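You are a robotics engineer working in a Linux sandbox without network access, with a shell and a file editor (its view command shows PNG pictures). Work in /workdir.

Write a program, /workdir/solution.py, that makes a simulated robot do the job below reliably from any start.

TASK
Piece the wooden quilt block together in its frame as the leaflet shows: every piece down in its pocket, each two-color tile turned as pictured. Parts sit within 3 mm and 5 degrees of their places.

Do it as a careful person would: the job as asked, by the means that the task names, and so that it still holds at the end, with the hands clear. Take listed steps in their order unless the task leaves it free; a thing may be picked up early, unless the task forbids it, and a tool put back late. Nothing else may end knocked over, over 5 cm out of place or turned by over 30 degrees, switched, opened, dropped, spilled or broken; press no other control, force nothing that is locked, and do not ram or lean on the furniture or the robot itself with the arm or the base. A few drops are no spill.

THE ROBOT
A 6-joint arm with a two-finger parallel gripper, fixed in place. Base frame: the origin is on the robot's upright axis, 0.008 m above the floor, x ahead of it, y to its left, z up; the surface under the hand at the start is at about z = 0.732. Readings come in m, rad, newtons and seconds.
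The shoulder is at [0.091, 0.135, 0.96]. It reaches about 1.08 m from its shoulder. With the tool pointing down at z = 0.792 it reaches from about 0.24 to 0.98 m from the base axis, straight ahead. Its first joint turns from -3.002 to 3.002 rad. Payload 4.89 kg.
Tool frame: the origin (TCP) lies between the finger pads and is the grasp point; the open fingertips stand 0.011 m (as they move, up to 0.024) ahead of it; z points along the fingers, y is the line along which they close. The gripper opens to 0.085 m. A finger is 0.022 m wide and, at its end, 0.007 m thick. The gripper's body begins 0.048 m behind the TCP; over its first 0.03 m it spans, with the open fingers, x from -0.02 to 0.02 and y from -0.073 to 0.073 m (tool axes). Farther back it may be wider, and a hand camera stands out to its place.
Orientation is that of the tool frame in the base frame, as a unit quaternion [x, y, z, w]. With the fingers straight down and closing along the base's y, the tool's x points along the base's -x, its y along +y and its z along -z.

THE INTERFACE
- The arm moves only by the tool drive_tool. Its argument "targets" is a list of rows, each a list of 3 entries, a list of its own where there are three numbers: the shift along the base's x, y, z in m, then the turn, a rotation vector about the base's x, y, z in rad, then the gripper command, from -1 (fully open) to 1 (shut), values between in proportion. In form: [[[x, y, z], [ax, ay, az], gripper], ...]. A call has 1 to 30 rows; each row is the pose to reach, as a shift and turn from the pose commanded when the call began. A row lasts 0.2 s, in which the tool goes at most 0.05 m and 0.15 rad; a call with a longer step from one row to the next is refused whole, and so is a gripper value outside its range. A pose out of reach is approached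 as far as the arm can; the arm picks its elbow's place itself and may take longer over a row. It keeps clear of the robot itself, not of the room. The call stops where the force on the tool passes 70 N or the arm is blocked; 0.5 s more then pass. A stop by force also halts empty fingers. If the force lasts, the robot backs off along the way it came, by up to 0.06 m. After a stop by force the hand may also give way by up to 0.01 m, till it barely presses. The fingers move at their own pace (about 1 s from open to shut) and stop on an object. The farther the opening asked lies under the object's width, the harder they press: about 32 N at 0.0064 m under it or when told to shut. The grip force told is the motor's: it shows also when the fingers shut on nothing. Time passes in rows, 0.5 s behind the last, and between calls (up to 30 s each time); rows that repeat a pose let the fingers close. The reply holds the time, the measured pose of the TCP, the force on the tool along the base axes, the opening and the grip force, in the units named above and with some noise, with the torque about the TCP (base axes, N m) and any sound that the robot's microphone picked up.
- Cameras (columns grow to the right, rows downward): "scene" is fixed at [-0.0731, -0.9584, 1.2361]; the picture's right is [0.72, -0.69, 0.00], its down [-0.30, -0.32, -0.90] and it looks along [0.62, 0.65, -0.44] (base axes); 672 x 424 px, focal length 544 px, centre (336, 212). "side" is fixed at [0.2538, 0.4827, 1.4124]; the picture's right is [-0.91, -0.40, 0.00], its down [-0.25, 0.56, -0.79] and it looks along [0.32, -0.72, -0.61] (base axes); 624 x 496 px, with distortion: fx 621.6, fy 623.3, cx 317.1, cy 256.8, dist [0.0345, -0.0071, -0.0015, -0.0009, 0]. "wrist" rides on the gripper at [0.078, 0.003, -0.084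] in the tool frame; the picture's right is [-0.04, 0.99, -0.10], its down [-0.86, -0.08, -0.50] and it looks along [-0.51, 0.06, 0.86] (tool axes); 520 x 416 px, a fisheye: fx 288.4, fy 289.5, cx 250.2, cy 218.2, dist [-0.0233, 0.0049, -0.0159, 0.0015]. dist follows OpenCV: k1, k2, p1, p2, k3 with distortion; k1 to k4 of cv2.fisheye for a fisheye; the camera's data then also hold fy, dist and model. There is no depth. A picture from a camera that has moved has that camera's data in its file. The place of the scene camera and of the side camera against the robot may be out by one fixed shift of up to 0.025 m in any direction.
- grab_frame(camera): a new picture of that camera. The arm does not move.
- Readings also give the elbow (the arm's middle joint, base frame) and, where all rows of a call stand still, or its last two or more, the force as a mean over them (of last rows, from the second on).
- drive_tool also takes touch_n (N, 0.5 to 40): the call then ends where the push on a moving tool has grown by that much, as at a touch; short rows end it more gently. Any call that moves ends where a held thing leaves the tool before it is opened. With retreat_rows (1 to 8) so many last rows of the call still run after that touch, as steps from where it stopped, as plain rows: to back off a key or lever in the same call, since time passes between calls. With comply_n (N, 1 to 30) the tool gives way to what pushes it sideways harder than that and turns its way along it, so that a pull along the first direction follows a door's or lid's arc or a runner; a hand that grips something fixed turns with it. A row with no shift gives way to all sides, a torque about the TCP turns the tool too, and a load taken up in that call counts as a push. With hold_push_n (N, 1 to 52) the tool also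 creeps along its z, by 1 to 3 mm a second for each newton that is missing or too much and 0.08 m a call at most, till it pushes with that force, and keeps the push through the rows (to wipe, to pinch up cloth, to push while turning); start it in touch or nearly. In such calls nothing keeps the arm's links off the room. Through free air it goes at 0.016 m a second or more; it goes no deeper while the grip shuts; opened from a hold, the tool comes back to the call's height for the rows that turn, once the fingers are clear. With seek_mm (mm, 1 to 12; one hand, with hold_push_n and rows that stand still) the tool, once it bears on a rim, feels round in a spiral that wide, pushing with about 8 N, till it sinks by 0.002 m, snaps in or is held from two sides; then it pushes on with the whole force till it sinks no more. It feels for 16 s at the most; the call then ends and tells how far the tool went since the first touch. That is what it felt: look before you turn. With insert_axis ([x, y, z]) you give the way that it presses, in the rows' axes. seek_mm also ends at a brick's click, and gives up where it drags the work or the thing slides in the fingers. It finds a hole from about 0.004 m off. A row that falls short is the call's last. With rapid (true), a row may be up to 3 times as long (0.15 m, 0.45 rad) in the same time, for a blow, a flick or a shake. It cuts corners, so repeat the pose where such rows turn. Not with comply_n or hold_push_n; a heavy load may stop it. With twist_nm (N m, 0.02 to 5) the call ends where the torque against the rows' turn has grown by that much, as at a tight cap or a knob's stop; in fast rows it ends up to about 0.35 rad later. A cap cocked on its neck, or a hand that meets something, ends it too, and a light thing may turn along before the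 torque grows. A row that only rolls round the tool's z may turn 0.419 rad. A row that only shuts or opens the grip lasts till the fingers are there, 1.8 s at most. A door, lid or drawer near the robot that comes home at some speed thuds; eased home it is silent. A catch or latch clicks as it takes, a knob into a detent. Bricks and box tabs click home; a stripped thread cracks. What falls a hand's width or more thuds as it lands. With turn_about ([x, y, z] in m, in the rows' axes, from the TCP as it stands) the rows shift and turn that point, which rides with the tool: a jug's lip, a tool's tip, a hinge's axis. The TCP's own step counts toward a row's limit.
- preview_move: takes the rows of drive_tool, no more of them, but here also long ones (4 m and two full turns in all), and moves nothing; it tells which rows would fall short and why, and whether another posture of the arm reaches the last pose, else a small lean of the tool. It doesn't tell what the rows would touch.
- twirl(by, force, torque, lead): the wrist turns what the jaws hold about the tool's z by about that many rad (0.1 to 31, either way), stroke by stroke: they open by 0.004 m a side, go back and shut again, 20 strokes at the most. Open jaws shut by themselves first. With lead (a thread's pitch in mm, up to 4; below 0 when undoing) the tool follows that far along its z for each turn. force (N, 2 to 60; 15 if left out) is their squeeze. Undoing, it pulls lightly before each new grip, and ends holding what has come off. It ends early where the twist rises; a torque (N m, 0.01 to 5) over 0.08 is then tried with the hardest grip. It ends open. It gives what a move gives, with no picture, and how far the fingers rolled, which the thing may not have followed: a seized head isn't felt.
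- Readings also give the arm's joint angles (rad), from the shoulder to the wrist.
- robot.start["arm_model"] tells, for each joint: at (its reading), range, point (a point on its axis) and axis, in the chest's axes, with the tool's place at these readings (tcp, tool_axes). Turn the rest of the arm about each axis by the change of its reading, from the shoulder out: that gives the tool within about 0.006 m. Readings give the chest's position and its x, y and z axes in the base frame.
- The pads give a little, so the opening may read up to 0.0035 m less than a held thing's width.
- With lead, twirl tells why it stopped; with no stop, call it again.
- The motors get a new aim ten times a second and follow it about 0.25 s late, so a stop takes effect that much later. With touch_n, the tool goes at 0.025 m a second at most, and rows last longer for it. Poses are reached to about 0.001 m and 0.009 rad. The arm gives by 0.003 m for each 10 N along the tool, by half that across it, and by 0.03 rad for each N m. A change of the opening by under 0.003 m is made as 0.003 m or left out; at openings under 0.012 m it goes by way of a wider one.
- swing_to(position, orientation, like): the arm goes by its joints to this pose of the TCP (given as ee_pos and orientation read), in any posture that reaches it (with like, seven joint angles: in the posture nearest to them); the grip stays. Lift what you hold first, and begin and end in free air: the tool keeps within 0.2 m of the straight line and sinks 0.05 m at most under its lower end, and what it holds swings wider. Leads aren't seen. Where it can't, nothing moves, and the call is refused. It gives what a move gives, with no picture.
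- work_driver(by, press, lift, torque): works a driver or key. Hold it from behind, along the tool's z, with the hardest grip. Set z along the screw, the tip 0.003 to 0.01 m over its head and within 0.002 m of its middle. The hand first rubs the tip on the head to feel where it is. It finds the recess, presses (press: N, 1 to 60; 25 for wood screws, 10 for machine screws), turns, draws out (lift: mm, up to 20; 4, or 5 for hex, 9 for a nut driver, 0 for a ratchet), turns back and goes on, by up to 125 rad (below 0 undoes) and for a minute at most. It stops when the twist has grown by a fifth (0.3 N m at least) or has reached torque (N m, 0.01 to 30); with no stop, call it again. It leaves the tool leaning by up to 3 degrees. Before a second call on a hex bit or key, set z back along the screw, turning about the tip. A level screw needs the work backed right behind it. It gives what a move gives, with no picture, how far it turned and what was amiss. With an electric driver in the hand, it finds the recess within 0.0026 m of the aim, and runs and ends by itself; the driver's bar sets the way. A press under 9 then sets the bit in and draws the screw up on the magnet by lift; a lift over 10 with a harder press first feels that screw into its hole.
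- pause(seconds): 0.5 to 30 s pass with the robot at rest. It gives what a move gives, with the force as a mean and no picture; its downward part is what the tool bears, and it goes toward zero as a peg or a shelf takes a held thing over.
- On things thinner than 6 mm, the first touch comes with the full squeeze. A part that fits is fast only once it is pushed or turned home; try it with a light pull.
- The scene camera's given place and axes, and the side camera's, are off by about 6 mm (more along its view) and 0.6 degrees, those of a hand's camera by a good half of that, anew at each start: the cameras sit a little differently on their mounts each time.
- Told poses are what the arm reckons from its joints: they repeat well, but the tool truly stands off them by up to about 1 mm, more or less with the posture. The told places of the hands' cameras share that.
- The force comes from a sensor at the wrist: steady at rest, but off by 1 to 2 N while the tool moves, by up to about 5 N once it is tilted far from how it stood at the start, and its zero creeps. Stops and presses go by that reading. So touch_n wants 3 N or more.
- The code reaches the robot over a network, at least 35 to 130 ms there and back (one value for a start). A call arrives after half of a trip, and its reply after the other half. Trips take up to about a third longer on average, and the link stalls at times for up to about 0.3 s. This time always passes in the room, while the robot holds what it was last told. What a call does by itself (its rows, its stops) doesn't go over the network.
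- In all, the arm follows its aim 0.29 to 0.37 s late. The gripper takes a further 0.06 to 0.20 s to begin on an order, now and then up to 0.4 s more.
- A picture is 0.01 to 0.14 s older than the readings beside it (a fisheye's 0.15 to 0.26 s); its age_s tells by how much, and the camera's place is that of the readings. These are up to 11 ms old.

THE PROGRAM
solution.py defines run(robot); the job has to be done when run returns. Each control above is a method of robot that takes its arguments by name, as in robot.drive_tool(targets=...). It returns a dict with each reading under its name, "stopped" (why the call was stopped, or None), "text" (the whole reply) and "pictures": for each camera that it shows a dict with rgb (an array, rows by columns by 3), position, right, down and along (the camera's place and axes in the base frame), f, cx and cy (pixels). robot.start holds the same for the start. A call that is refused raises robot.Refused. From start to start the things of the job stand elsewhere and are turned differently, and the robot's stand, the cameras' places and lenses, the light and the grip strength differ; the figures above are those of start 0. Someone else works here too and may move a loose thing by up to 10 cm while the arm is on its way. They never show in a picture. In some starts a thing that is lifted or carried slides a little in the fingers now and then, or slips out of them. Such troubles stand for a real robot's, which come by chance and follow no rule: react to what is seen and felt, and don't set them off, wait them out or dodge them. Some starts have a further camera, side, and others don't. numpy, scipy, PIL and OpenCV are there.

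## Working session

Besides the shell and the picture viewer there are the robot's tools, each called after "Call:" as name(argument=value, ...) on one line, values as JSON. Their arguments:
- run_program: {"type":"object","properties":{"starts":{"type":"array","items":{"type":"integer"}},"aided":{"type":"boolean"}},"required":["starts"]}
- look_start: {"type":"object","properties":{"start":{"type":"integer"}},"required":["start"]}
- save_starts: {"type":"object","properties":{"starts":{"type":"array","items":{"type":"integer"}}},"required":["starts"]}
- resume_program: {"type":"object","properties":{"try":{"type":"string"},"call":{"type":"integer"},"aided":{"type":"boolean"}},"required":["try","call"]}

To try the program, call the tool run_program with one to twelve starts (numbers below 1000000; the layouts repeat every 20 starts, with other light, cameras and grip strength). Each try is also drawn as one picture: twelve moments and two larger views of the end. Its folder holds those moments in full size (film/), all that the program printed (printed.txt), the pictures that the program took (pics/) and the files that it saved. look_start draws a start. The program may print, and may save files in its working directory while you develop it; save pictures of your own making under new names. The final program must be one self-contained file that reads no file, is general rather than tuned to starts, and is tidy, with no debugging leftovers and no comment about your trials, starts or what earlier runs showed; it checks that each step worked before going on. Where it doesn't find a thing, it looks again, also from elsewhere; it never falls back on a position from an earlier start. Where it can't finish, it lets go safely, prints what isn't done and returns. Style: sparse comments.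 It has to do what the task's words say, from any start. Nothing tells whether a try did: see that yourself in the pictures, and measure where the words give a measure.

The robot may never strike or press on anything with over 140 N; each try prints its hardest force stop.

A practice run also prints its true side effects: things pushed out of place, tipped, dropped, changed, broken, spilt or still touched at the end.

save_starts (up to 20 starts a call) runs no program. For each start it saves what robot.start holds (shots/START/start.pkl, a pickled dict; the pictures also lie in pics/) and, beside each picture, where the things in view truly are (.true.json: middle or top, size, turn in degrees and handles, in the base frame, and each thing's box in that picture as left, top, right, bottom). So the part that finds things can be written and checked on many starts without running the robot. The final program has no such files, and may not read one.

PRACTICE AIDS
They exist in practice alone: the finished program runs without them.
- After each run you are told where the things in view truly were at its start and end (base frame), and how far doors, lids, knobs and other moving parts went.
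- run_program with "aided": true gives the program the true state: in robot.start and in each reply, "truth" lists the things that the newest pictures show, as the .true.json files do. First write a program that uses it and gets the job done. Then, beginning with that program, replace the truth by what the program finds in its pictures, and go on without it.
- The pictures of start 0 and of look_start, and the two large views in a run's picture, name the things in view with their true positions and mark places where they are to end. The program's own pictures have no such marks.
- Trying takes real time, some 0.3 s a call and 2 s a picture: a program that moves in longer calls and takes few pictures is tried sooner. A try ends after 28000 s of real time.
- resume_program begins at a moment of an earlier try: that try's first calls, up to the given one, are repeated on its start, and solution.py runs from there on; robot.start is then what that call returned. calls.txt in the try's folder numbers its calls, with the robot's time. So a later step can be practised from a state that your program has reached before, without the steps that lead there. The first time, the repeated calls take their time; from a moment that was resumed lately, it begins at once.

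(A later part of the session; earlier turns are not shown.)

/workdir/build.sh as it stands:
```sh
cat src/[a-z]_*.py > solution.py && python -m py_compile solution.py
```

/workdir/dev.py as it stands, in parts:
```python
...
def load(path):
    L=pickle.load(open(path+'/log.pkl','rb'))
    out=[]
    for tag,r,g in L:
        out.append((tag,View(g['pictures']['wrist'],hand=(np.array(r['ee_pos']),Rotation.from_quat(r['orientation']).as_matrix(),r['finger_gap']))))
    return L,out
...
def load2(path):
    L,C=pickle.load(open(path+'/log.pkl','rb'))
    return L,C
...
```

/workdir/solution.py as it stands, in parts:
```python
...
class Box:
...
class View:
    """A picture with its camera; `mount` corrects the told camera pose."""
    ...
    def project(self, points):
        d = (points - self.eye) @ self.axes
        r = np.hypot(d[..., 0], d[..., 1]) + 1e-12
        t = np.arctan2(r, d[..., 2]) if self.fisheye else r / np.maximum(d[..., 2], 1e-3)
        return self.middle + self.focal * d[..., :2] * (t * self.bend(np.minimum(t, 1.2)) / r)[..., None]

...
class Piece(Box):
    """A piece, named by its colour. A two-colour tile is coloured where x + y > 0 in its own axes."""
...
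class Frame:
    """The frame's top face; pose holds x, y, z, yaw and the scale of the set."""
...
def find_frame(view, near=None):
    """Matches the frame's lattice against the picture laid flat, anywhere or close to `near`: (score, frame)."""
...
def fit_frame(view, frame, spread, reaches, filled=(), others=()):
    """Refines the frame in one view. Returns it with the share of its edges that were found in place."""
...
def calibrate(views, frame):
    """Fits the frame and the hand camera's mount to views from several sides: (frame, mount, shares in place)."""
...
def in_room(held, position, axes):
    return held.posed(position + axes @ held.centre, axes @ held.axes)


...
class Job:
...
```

View /workdir/cmp_014.png

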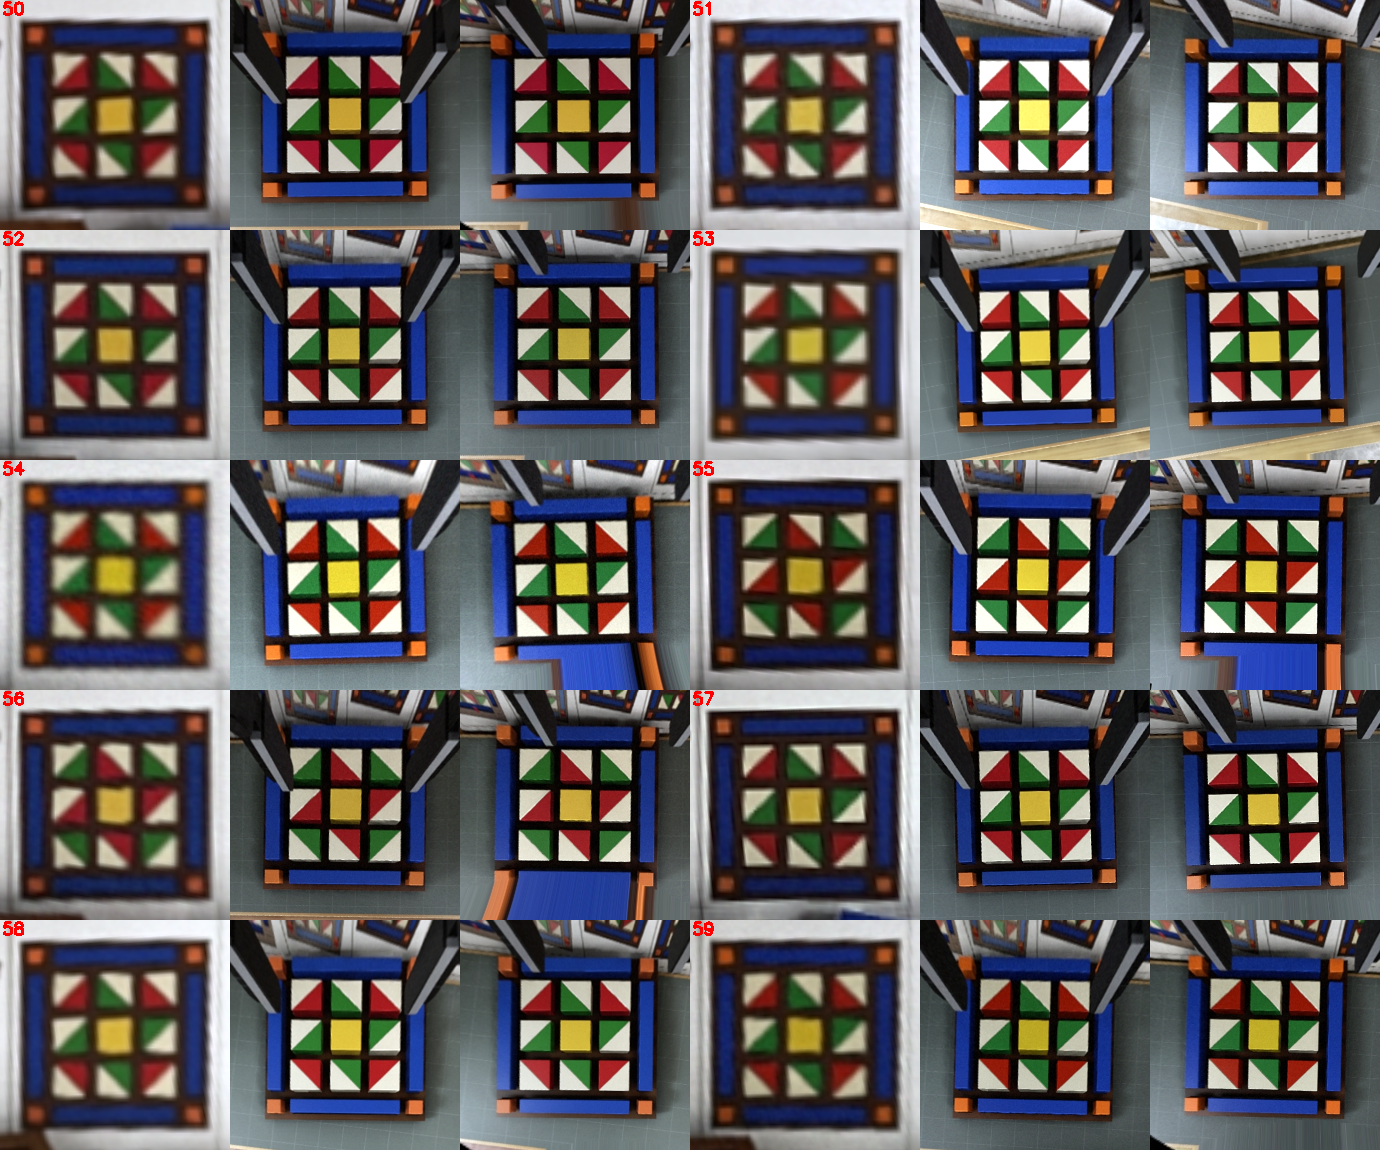

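```bash
cd /workdir && cat > order.py <<'EOF'
import sys,glob,json,cv2,numpy as np
import solution as S
def V(f):
    d=json.load(open(f[:-3]+'json')); d['rgb']=cv2.imread(f)[...,::-1]; return S.View(d)
for d in sorted(glob.glob(f'runs/{sys.argv[1]}_start*')):
    P=sorted(glob.glob(d+'/pics/*wrist.png'),key=lambda f:int(f.split('/')[-1].split('_')[0]))
    print(d,len(P))
    break
rows=[]
for d in sorted(glob.glob(f'runs/{sys.argv[1]}_start*')):
    F=sorted(glob.glob(d+'/film/*.png'))
    sc=glob.glob(d+'/pics/*scene.png')
    v=V(sc[0]); P=sorted(glob.glob(d+'/pics/*wrist.png'),key=lambda f:int(f.split('/')[-1].split('_')[0]))
    fr=max((S.find_frame(V(f)) for f in P[1:3]),key=lambda x:x[0])[1]
    c=v.project(fr.centre[None])[0].astype(int)
    row=np.hstack([cv2.resize(cv2.imread(f)[c[1]-42:c[1]+42,c[0]-70:c[0]+70],(160,110)) for f in F[2:]])
    row=np.uint8(255*np.clip(row/np.percentile(row,99),0,1)**0.8); cv2.putText(row,d[-2:],(2,14),0,0.55,(0,0,255),2); rows.append(row)
cv2.imwrite('order_%s.png'%sys.argv[1],np.vstack(rows))
EOF
python order.py 014; head -5 runs/014_start54/calls.txt; grep -c . runs/014_start54/calls.txt; grep -h -o "left the tool\|thud[a-z]*\|force[a-z ]*passed" runs/014_start*/calls.txt | sort | uniq -c
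```

```text
runs/014_start50 113
1 4.5 s drive_tool
2 4.6 s grab_frame
3 8.0 s drive_tool
4 8.1 s grab_frame
5 12.2 s drive_tool
397
```

View /workdir/order_014.png

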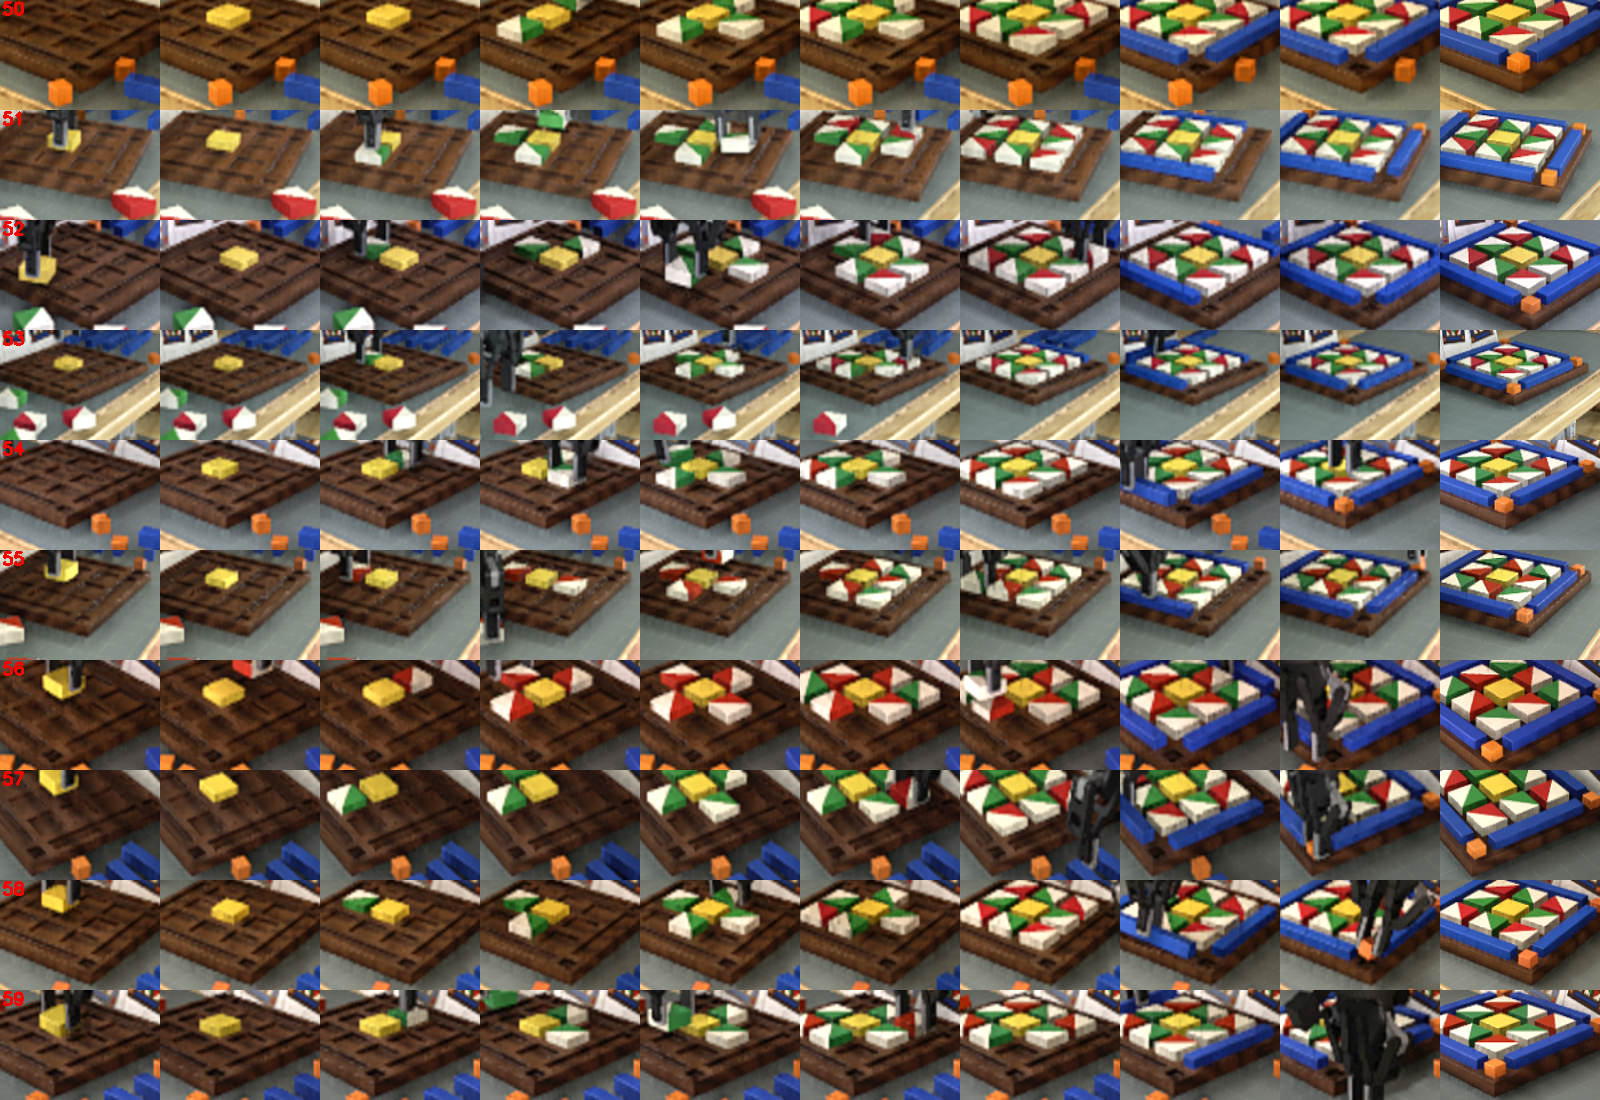

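```bash
cd /workdir && for d in runs/013_start*; do grep "  frame " $d/notes.txt | awk '{print $NF}' | sort -n | head -4 | tr '\n' ' '; echo $d; done; python - <<'EOF'
import glob,json,numpy as np
for s in (52,53,54):
    d=f'runs/014_start{s}'
    P=sorted(glob.glob(d+'/pics/*wrist.json'),key=lambda f:int(f.split('/')[-1].split('_')[0]))
    z=[json.load(open(f))['position'][2] for f in P]
    print(s,[(i,P[i].split('/')[-1][:3]) for i in range(16,len(P)-3) if z[i]>z[-1]+0.012])
EOF
```

```text
0.93 0.93 0.94 0.94 runs/013_start40
0.88 0.89 0.90 0.92 runs/013_start41
0.87 0.92 0.92 0.93 runs/013_start42
0.89 0.90 0.93 0.93 runs/013_start43
0.92 0.94 0.94 0.94 runs/013_start44
0.82 0.82 0.83 0.86 runs/013_start45
0.93 0.95 0.96 0.96 runs/013_start46
0.78 0.82 0.83 0.85 runs/013_start47
0.90 0.91 0.94 0.94 runs/013_start48
0.94 0.94 0.95 0.96 runs/013_start49
52 [(71, '305')]
53 [(20, '072'), (37, '141'), (54, '209'), (76, '298'), (93, '362')]
54 [(16, '040')]
```

```bash
cd /workdir && python - <<'EOF'
import glob,json,numpy as np,cv2
rows=[]
for s,i in ((54,16),(52,71),(53,37)):
    d=f'runs/014_start{s}'
    P=sorted(glob.glob(d+'/pics/*wrist.png'),key=lambda f:int(f.split('/')[-1].split('_')[0]))
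    row=np.hstack([cv2.imread(f) for f in P[i-2:i+1]]); row=np.uint8(255*np.clip(row/np.percentile(row,99.5),0,1)**0.7)
    cv2.putText(row,str(s),(4,20),0,0.7,(0,255,255),2); rows.append(row)
cv2.imwrite('retry_014.png',np.vstack(rows))
EOF
sed -n 24,42p runs/014_start54/calls.txt
```

```text
24 47.1 s grab_frame
25 50.8 s drive_tool
26 50.9 s grab_frame
27 53.4 s drive_tool
28 53.5 s grab_frame
29 57.1 s drive_tool
30 57.1 s grab_frame
31 61.3 s drive_tool
32 61.4 s grab_frame
33 65.1 s drive_tool
34 65.2 s grab_frame
35 66.8 s drive_tool
36 69.4 s drive_tool
37 69.5 s grab_frame
38 73.1 s drive_tool
39 74.8 s drive_tool
40 78.8 s drive_tool
41 78.9 s grab_frame
42 80.5 s drive_tool
```

View /workdir/retry_014.png

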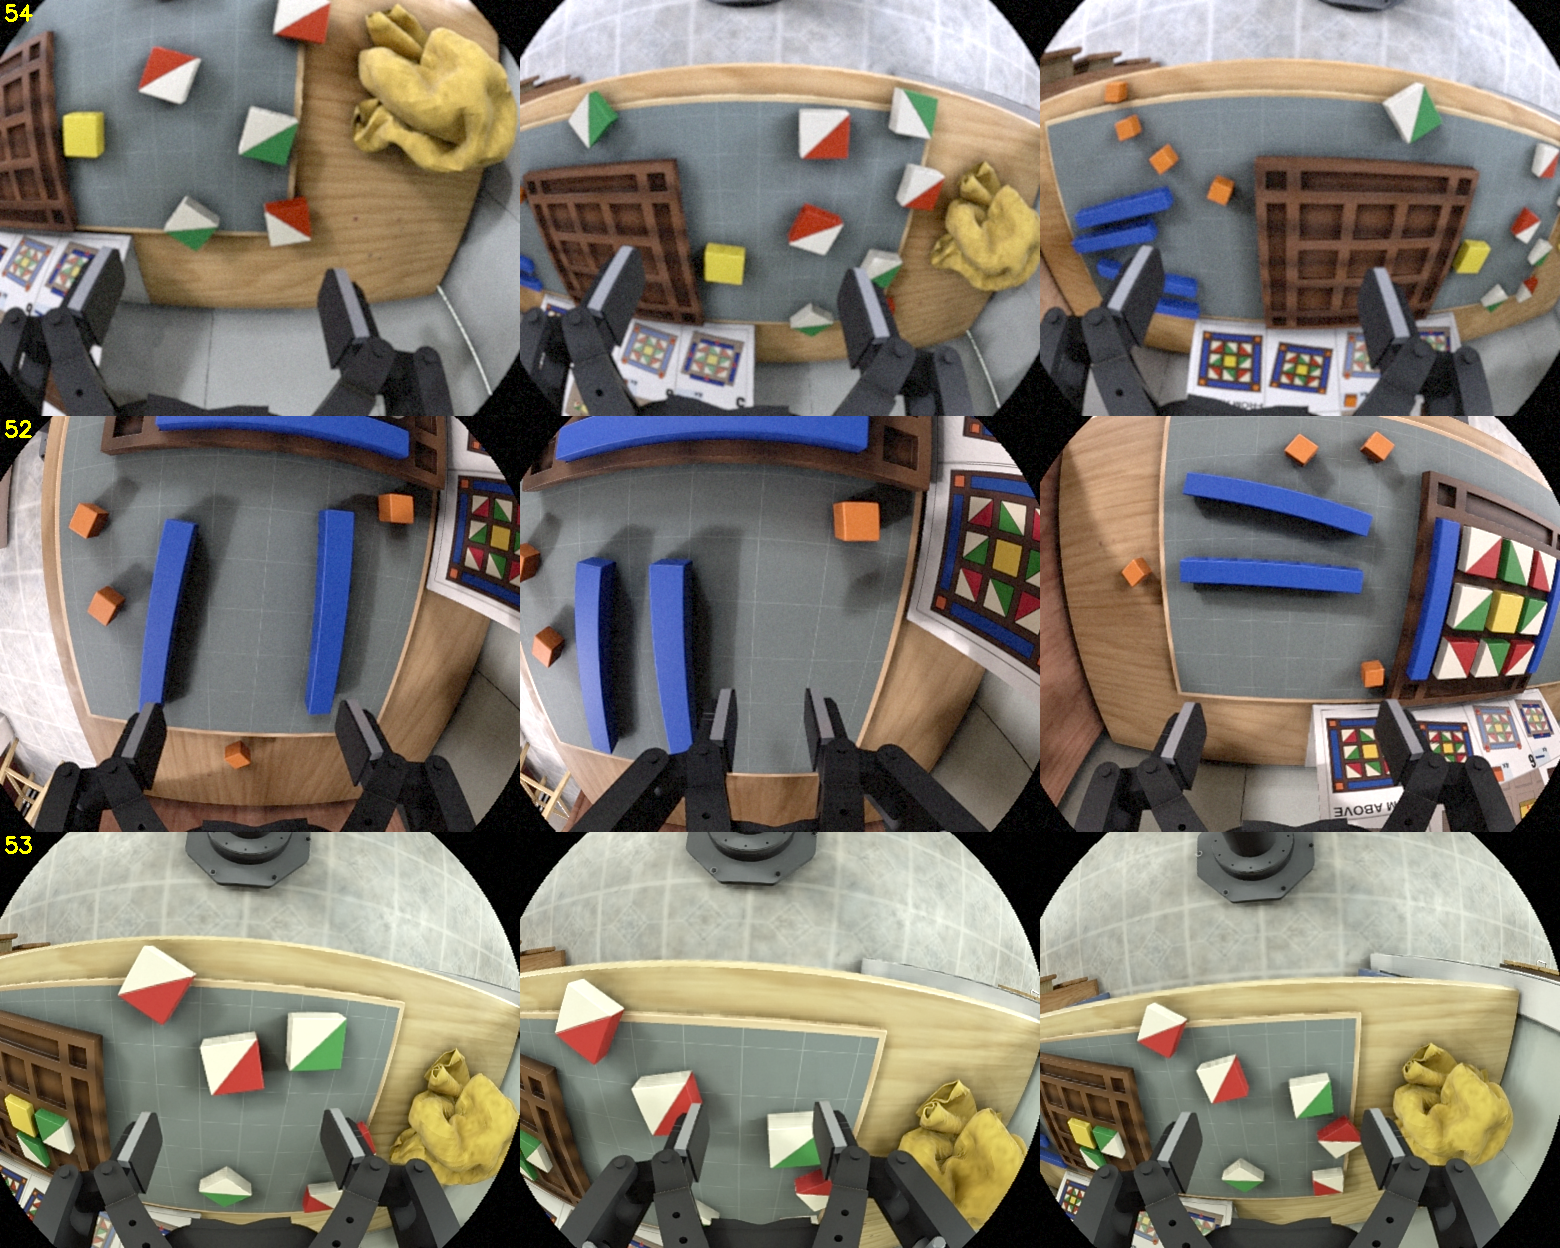

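```bash
cd /workdir && python - <<'EOF'
import re
s=''.join('P' if 'grab' in l else '.' for l in open('runs/014_start54/calls.txt'))
print([len(x) for x in s.split('P')])
EOF
```

```text
[1, 1, 1, 1, 1, 1, 1, 1, 1, 1, 1, 1, 1, 1, 1, 1, 1, 2, 3, 2, 1, 1, 5, 4, 2, 4, 1, 5, 4, 2, 4, 1, 5, 4, 2, 4, 1, 5, 4, 2, 4, 1, 5, 4, 2, 4, 1, 5, 4, 2, 3, 1, 5, 4, 2, 4, 1, 5, 4, 2, 4, 1, 5, 4, 2, 3, 1, 5, 4, 2, 4, 1, 5, 4, 2, 4, 1, 5, 4, 2, 4, 1, 5, 4, 2, 4, 1, 5, 4, 2, 4, 1, 5, 4, 2, 3, 1, 5, 4, 2, 4, 1, 5, 4, 1, 1, 1]
```

```bash
cd /workdir && sh build.sh && cat >> solution.py <<'EOF'
_rl = Job.prepare
def _rl2(j):
    _rl(j); j.order = j.order[:2]
Job.prepare = _rl2
EOF
python - <<'EOF'
import glob,json,numpy as np,cv2
P=sorted(glob.glob('runs/014_start54/pics/*wrist.png'),key=lambda f:int(f.split('/')[-1].split('_')[0]))
ims=[cv2.imread(f) for f in P[17:23]]
im=np.vstack([np.hstack(ims[:3]),np.hstack(ims[3:])]); cv2.imwrite('alarm_54.png',np.uint8(255*np.clip(im/np.percentile(im,99.5),0,1)**0.7))
print([ (f[-13:-10],np.round(json.load(open(f[:-3]+'json'))['position'],4)) for f in P[17:23]])
EOF
```

```text
[('042', array([0.5896, 0.047 , 0.9307])), ('046', array([0.5767, 0.1085, 0.8922])), ('052', array([ 0.5873, -0.0632,  0.8847])), ('055', array([ 0.5873, -0.0634,  0.9039])), ('058', array([ 0.5873, -0.0634,  0.9038])), ('060', array([ 0.5753, -0.078 ,  0.873 ]))]
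```

View /workdir/alarm_54.png

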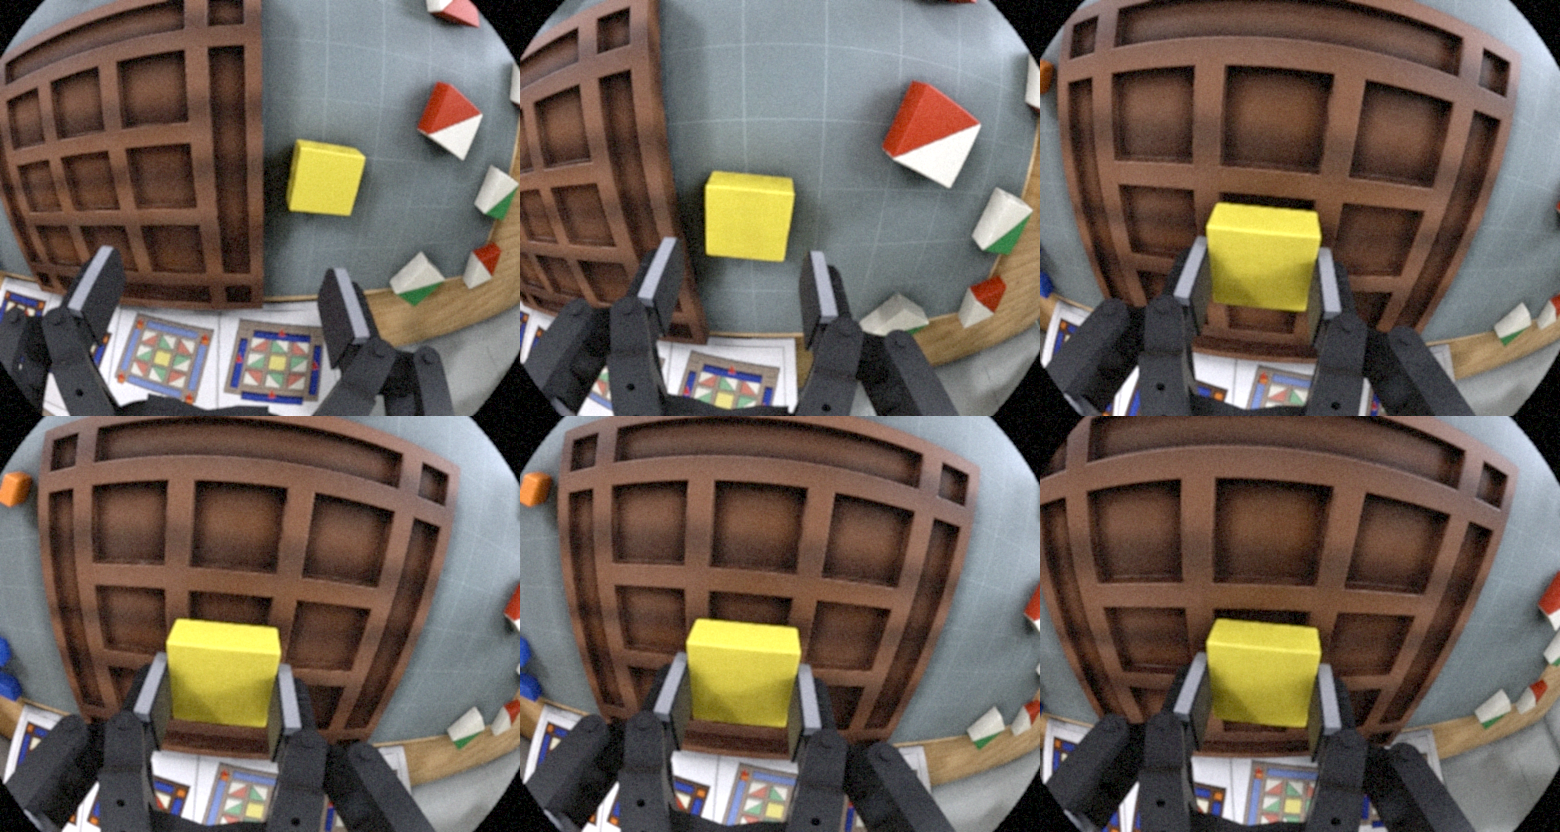

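Call:
run_program(starts=[54], aided=true)

```text
start 54: the program ran to its end; ended at 276 s after 143 calls; force stops 0; side effects: none; picture: runs/015_start54/film.png
truly, at the start (base frame, m): quilt frame middle [0.669, -0.061, 0.753], turned -84.0 degrees; yellow middle tile middle [0.66, 0.1, 0.753], turned 178.0 degrees; green and cream tile middle [0.652, 0.288, 0.753], turned 172.0 degrees; red and cream tile middle [0.538, 0.303, 0.753], turned 178.0 degrees; blue border strip middle [0.634, -0.358, 0.753], turned -73.0 degrees; orange corner block middle [0.568, -0.286, 0.753], turned -53.0 degrees; green and cream tile middle [0.461, 0.271, 0.753], turned -87.0 degrees; red and cream tile middle [0.601, 0.194, 0.753], turned -15.0 degrees; blue border strip middle [0.679, -0.384, 0.753], turned 108.0 degrees; orange corner block middle [0.535, -0.329, 0.753], turned 17.0 degrees; green and cream tile middle [0.754, 0.221, 0.753], turned 147.0 degrees; red and cream tile middle [0.74, 0.321, 0.753], turned -73.0 degrees; blue border strip middle [0.738, -0.342, 0.753], turned 88.0 degrees; orange corner block middle [0.597, -0.225, 0.753], turned -109.0 degrees; green and cream tile middle [0.495, -0.051, 0.753], turned -138.0 degrees; red and cream tile middle [0.498, 0.184, 0.753], turned -172.0 degrees
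truly, at the end (base frame, m): quilt frame middle [0.669, -0.061, 0.753], turned -84.0 degrees; yellow middle tile middle [0.669, -0.061, 0.765], turned -174.0 degrees; green and cream tile middle [0.675, -0.117, 0.765], turned -174.0 degrees; red and cream tile middle [0.538, 0.303, 0.753], turned 178.0 degrees; blue border strip middle [0.634, -0.358, 0.753], turned -73.0 degrees; orange corner block middle [0.568, -0.286, 0.753], turned -53.0 degrees; green and cream tile middle [0.725, -0.056, 0.765], turned -84.0 degrees; red and cream tile middle [0.601, 0.194, 0.753], turned -15.0 degrees; blue border strip middle [0.679, -0.384, 0.753], turned 108.0 degrees; orange corner block middle [0.535, -0.329, 0.753], turned 17.0 degrees; green and cream tile middle [0.613, -0.067, 0.765], turned 96.0 degrees; red and cream tile middle [0.74, 0.321, 0.753], turned -73.0 degrees; blue border strip middle [0.738, -0.342, 0.753], turned 88.0 degrees; orange corner block middle [0.597, -0.225, 0.753], turned -109.0 degrees; green and cream tile middle [0.664, -0.006, 0.765], turned 6.0 degrees; red and cream tile middle [0.498, 0.184, 0.753], turned -172.0 degrees
Not done: still to be placed are 4 x red tile, 4 x strip, 4 x corner block.
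```

```bash
cd /workdir && cp solution_final_014.py solution.py; grep -v seated runs/015_start54/notes.txt | cut -c1-190 | head -48; grep "  frame " runs/015_start54/notes.txt | awk '{print $NF}' | tr '\n' ' '
```

```text
   4 c2 v0 frame 2.21 0.95 [ 0.674 -0.062  0.761  0.094  0.996]
  24 c14 v6 calibrated [ 0.669 -0.061  0.763  0.101  0.965] [-0.002 -0.002  0.006  0.002  0.007 -0.004] [0.931 0.937 0.988 0.919 0.965 0.915 0.905]
  30 c16 v7 leaflet r0g3r3g0g2r1g1r2
  33 c18 v8 leaflet r0g3r3g0g2r1g1r2
  33 c18 v8 sheet [ 0.15  -0.172  0.041] 0.98 ['yellow', 'green', 'red', 'blue', 'orange']
  40 c20 v9 survey (-0.05, -0.24, 0.18) [1, 4, 4, 0, 1]
  44 c22 v10 survey (-0.05, 0.0, 0.2) [0, 3, 2, 0, 1]
  47 c24 v11 survey (-0.05, 0.22, 0.18) [0, 0, 1, 0, 1]
  50 c26 v12 survey (-0.07, 0.36, 0.18) [0, 0, 0, 0, 1]
  53 c28 v13 survey (0.04, 0.32, 0.17) [0, 0, 0, 0, 1]
  57 c30 v14 survey (-0.13, 0.2, 0.17) [0, 0, 0, 0, 1]
  61 c32 v15 survey (-0.13, -0.1, 0.17) [0, 0, 0, 0, 0]
  61 c32 v15 loose r0.98 r0.98 r0.98 r0.95 g1.00 g0.97 g0.94 g0.91 y1.00 b1.00 b1.00 b1.00 b0.80 o1.00 o1.00 o1.00 o0.94
  65 c34 v16 pick yellow [0.658 0.1   0.755] [ 0.826 -0.469 -0.407] 0.94
  69 c37 v17   gauge -0.18 2.26 0.94 0.94
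  69 c37 v17   exact z 0.00 tilt 0.00 0.94 yaw -1.75 swing -0.00 risk 0.00 cost 0.01
  75 c39 v17   gap 42.80 42.46 off [-0.085  0.238  0.369] [-0.2 -0.9  0. ]
  75 c39 v17 place (0, 0) 0 0.00 5.77
  78 c41 v18   held [-0.014  0.144 -0.423] 0.00 1.00 1.00
  78 c41 v18   frame [0.02  0.358 0.27 ] 0.99
  80 c43 v19   held [-0.019 -0.033 -0.473] 0.00 0.99 0.99
  80 c43 v19   frame [ 0.206 -0.412 -0.195] 1.00
  88 c46 v19     stop: stopped in row 7: the force on the tool changed by as much as was asked; the commanded pose now lies on the row's line, as far along as the tool got [] [0.4, -0.5, 0.7
  88 c46 v19   insert 1.50 False False True dip -2.55 end [0.256 0.254 0.776] [0.6 0.3 0.4] [ 0.4 -0.5  0.7]
  92 c49 v20   frame [-0.351 -0.026 -0.352] 0.98
  98 c51 v20     stop: stopped in row 19: the force on the tool changed by as much as was asked; the commanded pose now lies on the row's line, as far along as the tool got [] [0.6, -0.6, 0.
  98 c51 v20   press (0, 0) True 0.27 0.00 0.00
 102 c54 v21 pick green [0.461 0.27  0.754] [ 0.005  0.385 -0.727] 1.00
 106 c57 v22   gauge 1.04 2.04 0.86 0.74
 106 c57 v22   exact z -0.00 tilt 0.00 0.74 yaw 2.80 swing -0.00 risk 0.00 cost -0.01
 113 c59 v22   gap 42.80 42.46 off [0.351 0.106 0.356] [ 0.  -0.5  0. ]
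 113 c59 v22 place (1, 0) 1 0.00 5.75
 120 c62 v23   held [0.027 0.115 0.389] 0.00 0.93 0.93
 120 c62 v23   frame [ 0.378  0.228 -0.045] 0.99
 122 c64 v24   held [0.023 0.074 0.216] -0.00 0.89 0.89
 122 c64 v24   frame [ 0.071 -0.393 -0.058] 0.99
 131 c67 v24     stop: stopped in row 8: the force on the tool changed by as much as was asked; the commanded pose now lies on the row's line, as far along as the tool got [] [0.9, -1.0, 0.1
 131 c67 v24   insert 1.50 False False True dip -2.76 end [ 0.465 -0.003  0.389] [-0.1 -0.1 -0.5] [ 0.9 -1.   0.1]
 134 c70 v25   frame [-0.37 -0.18 -1.68] 0.92
 140 c72 v25     stop: stopped in row 19: the force on the tool changed by as much as was asked; the commanded pose now lies on the row's line, as far along as the tool got [] [0.3, -1.1, 0.
 140 c72 v25   press (1, 0) True 0.46 0.00 0.00
 144 c75 v26 pick green [0.651 0.288 0.755] [-0.229 -0.162 -0.891] 0.97
 148 c78 v27   gauge -0.40 0.61 0.97 0.97
 148 c78 v27   exact z 0.00 tilt 0.00 0.97 yaw -7.99 swing 0.00 risk 0.00 cost 0.01
 154 c80 v27   gap 42.80 42.46 off [0.236 0.157 0.246] [ 0.5 -1.   0.3]
 154 c80 v27 place (0, -1) 0 0.00 5.65
 161 c83 v28   held [0.012 0.218 0.178] -0.00 0.93 0.93
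 161 c83 v28   frame [-0.514 -0.008  1.231] 0.97
0.99 1.00 0.98 0.99 0.99 0.92 0.97 0.99 0.96 0.97 0.95 0.96 0.95 0.95 0.96 0.93 0.94 0.94 
```

```bash
cd /workdir && cat > t40.py <<'EOF'
from dev import *
import solution as S, json, glob, cv2
L,C=load2('runs/015_start54'); e=L[18]
P=sorted(glob.glob('runs/014_start54/pics/*wrist.png'),key=lambda f:int(f.split('/')[-1].split('_')[0]))
cam=S.View(e['pic']); hp,ha,gap=e['hand']
def V(f,gap,mount):
    d=json.load(open(f[:-3]+'json')); d['rgb']=cv2.imread(f)[...,::-1]; v=S.View(d)
    A=v.told_axes@cam.told_axes.T; v=S.View(d,mount,(v.told_eye+A@(hp-cam.told_eye),A@ha,gap)); v.age=d.get('age_s'); return v,(v.told_eye+A@(hp-cam.told_eye),A@ha)
vs=[V(f,0.085,np.zeros(6))[0] for f in P[1:8]]
fr,mount,sh=S.calibrate(vs,S.Frame(L[6]['frame'])); print(fr.pose,mount,np.round(sh,2)); print(e['frame'],e['mount'])
for f in P[19:24]:
    v,pose=V(f,gap,mount); v.rgb=v.rgb*e['gain']
    h=S.in_room(S.Piece(*e['held']),*pose); o=[S.Box(h.centre,h.axes,h.half+0.001)]
    a,s=S.fit_frame(v,fr,(0.001,0.001,1e-5,0.006,1e-6),(5,3,2),{},o)
    b,t=S.fit_frame(v,fr,(0.01,0.01,0.01,0.05,1e-6),(8,5,3,2),{},o)
    print(f[-13:-10],v.age,np.round(1000*(a.pose-fr.pose),2),round(s,2),np.round(1000*(b.pose-fr.pose),2),round(t,2))
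print(e['pic']['position'],e['pic'].get('age_s'))
EOF
python t40.py; cat runs/014_start54/printed.txt; grep -n "" runs/015_start54/calls.txt | sed -n 38,43p
```

```text
[ 0.669  -0.0609  0.7625  0.0995  0.966 ] [-0.0021 -0.0022  0.0059  0.0023  0.0065 -0.003 ] [0.94 0.94 0.98 0.91 0.94 0.91 0.93]
[ 0.6691 -0.0609  0.7625  0.1007  0.9651] [-0.0022 -0.0021  0.006   0.0021  0.0066 -0.0042]
052 0.202 [0.09 0.97 0.01 1.49 0.  ] 0.57 [0.12 0.27 1.08 0.49 0.  ] 0.97
055 0.188 [-0.05  0.26  0.   -0.11  0.  ] 0.99 [-0.09  0.21  0.21 -0.27  0.  ] 0.99
058 0.195 [-0.    0.24  0.    0.11  0.  ] 0.99 [-0.04  0.18  0.2   0.01  0.  ] 0.99
060 0.198 [0.09 0.12 0.   0.26 0.  ] 0.99 [ 0.05  0.07  0.12  0.32 -0.  ] 1.0
068 0.2 [-0.31  0.13  0.   -0.44  0.  ] 0.96 [-0.37  0.08  0.25 -0.67  0.  ] 0.96
[ 0.5878 -0.0636  0.8851] 0.198
Trying again: the frame is not where it was
The quilt block is complete.
38:38 72.7 s drive_tool
39:39 74.6 s drive_tool
40:40 78.5 s drive_tool
41:41 78.6 s grab_frame
42:42 80.4 s drive_tool
43:43 80.5 s grab_frame
```

```bash
cd /workdir && cmp solution.py runs/014_start50/solution.py && echo same
```

```text
same
```

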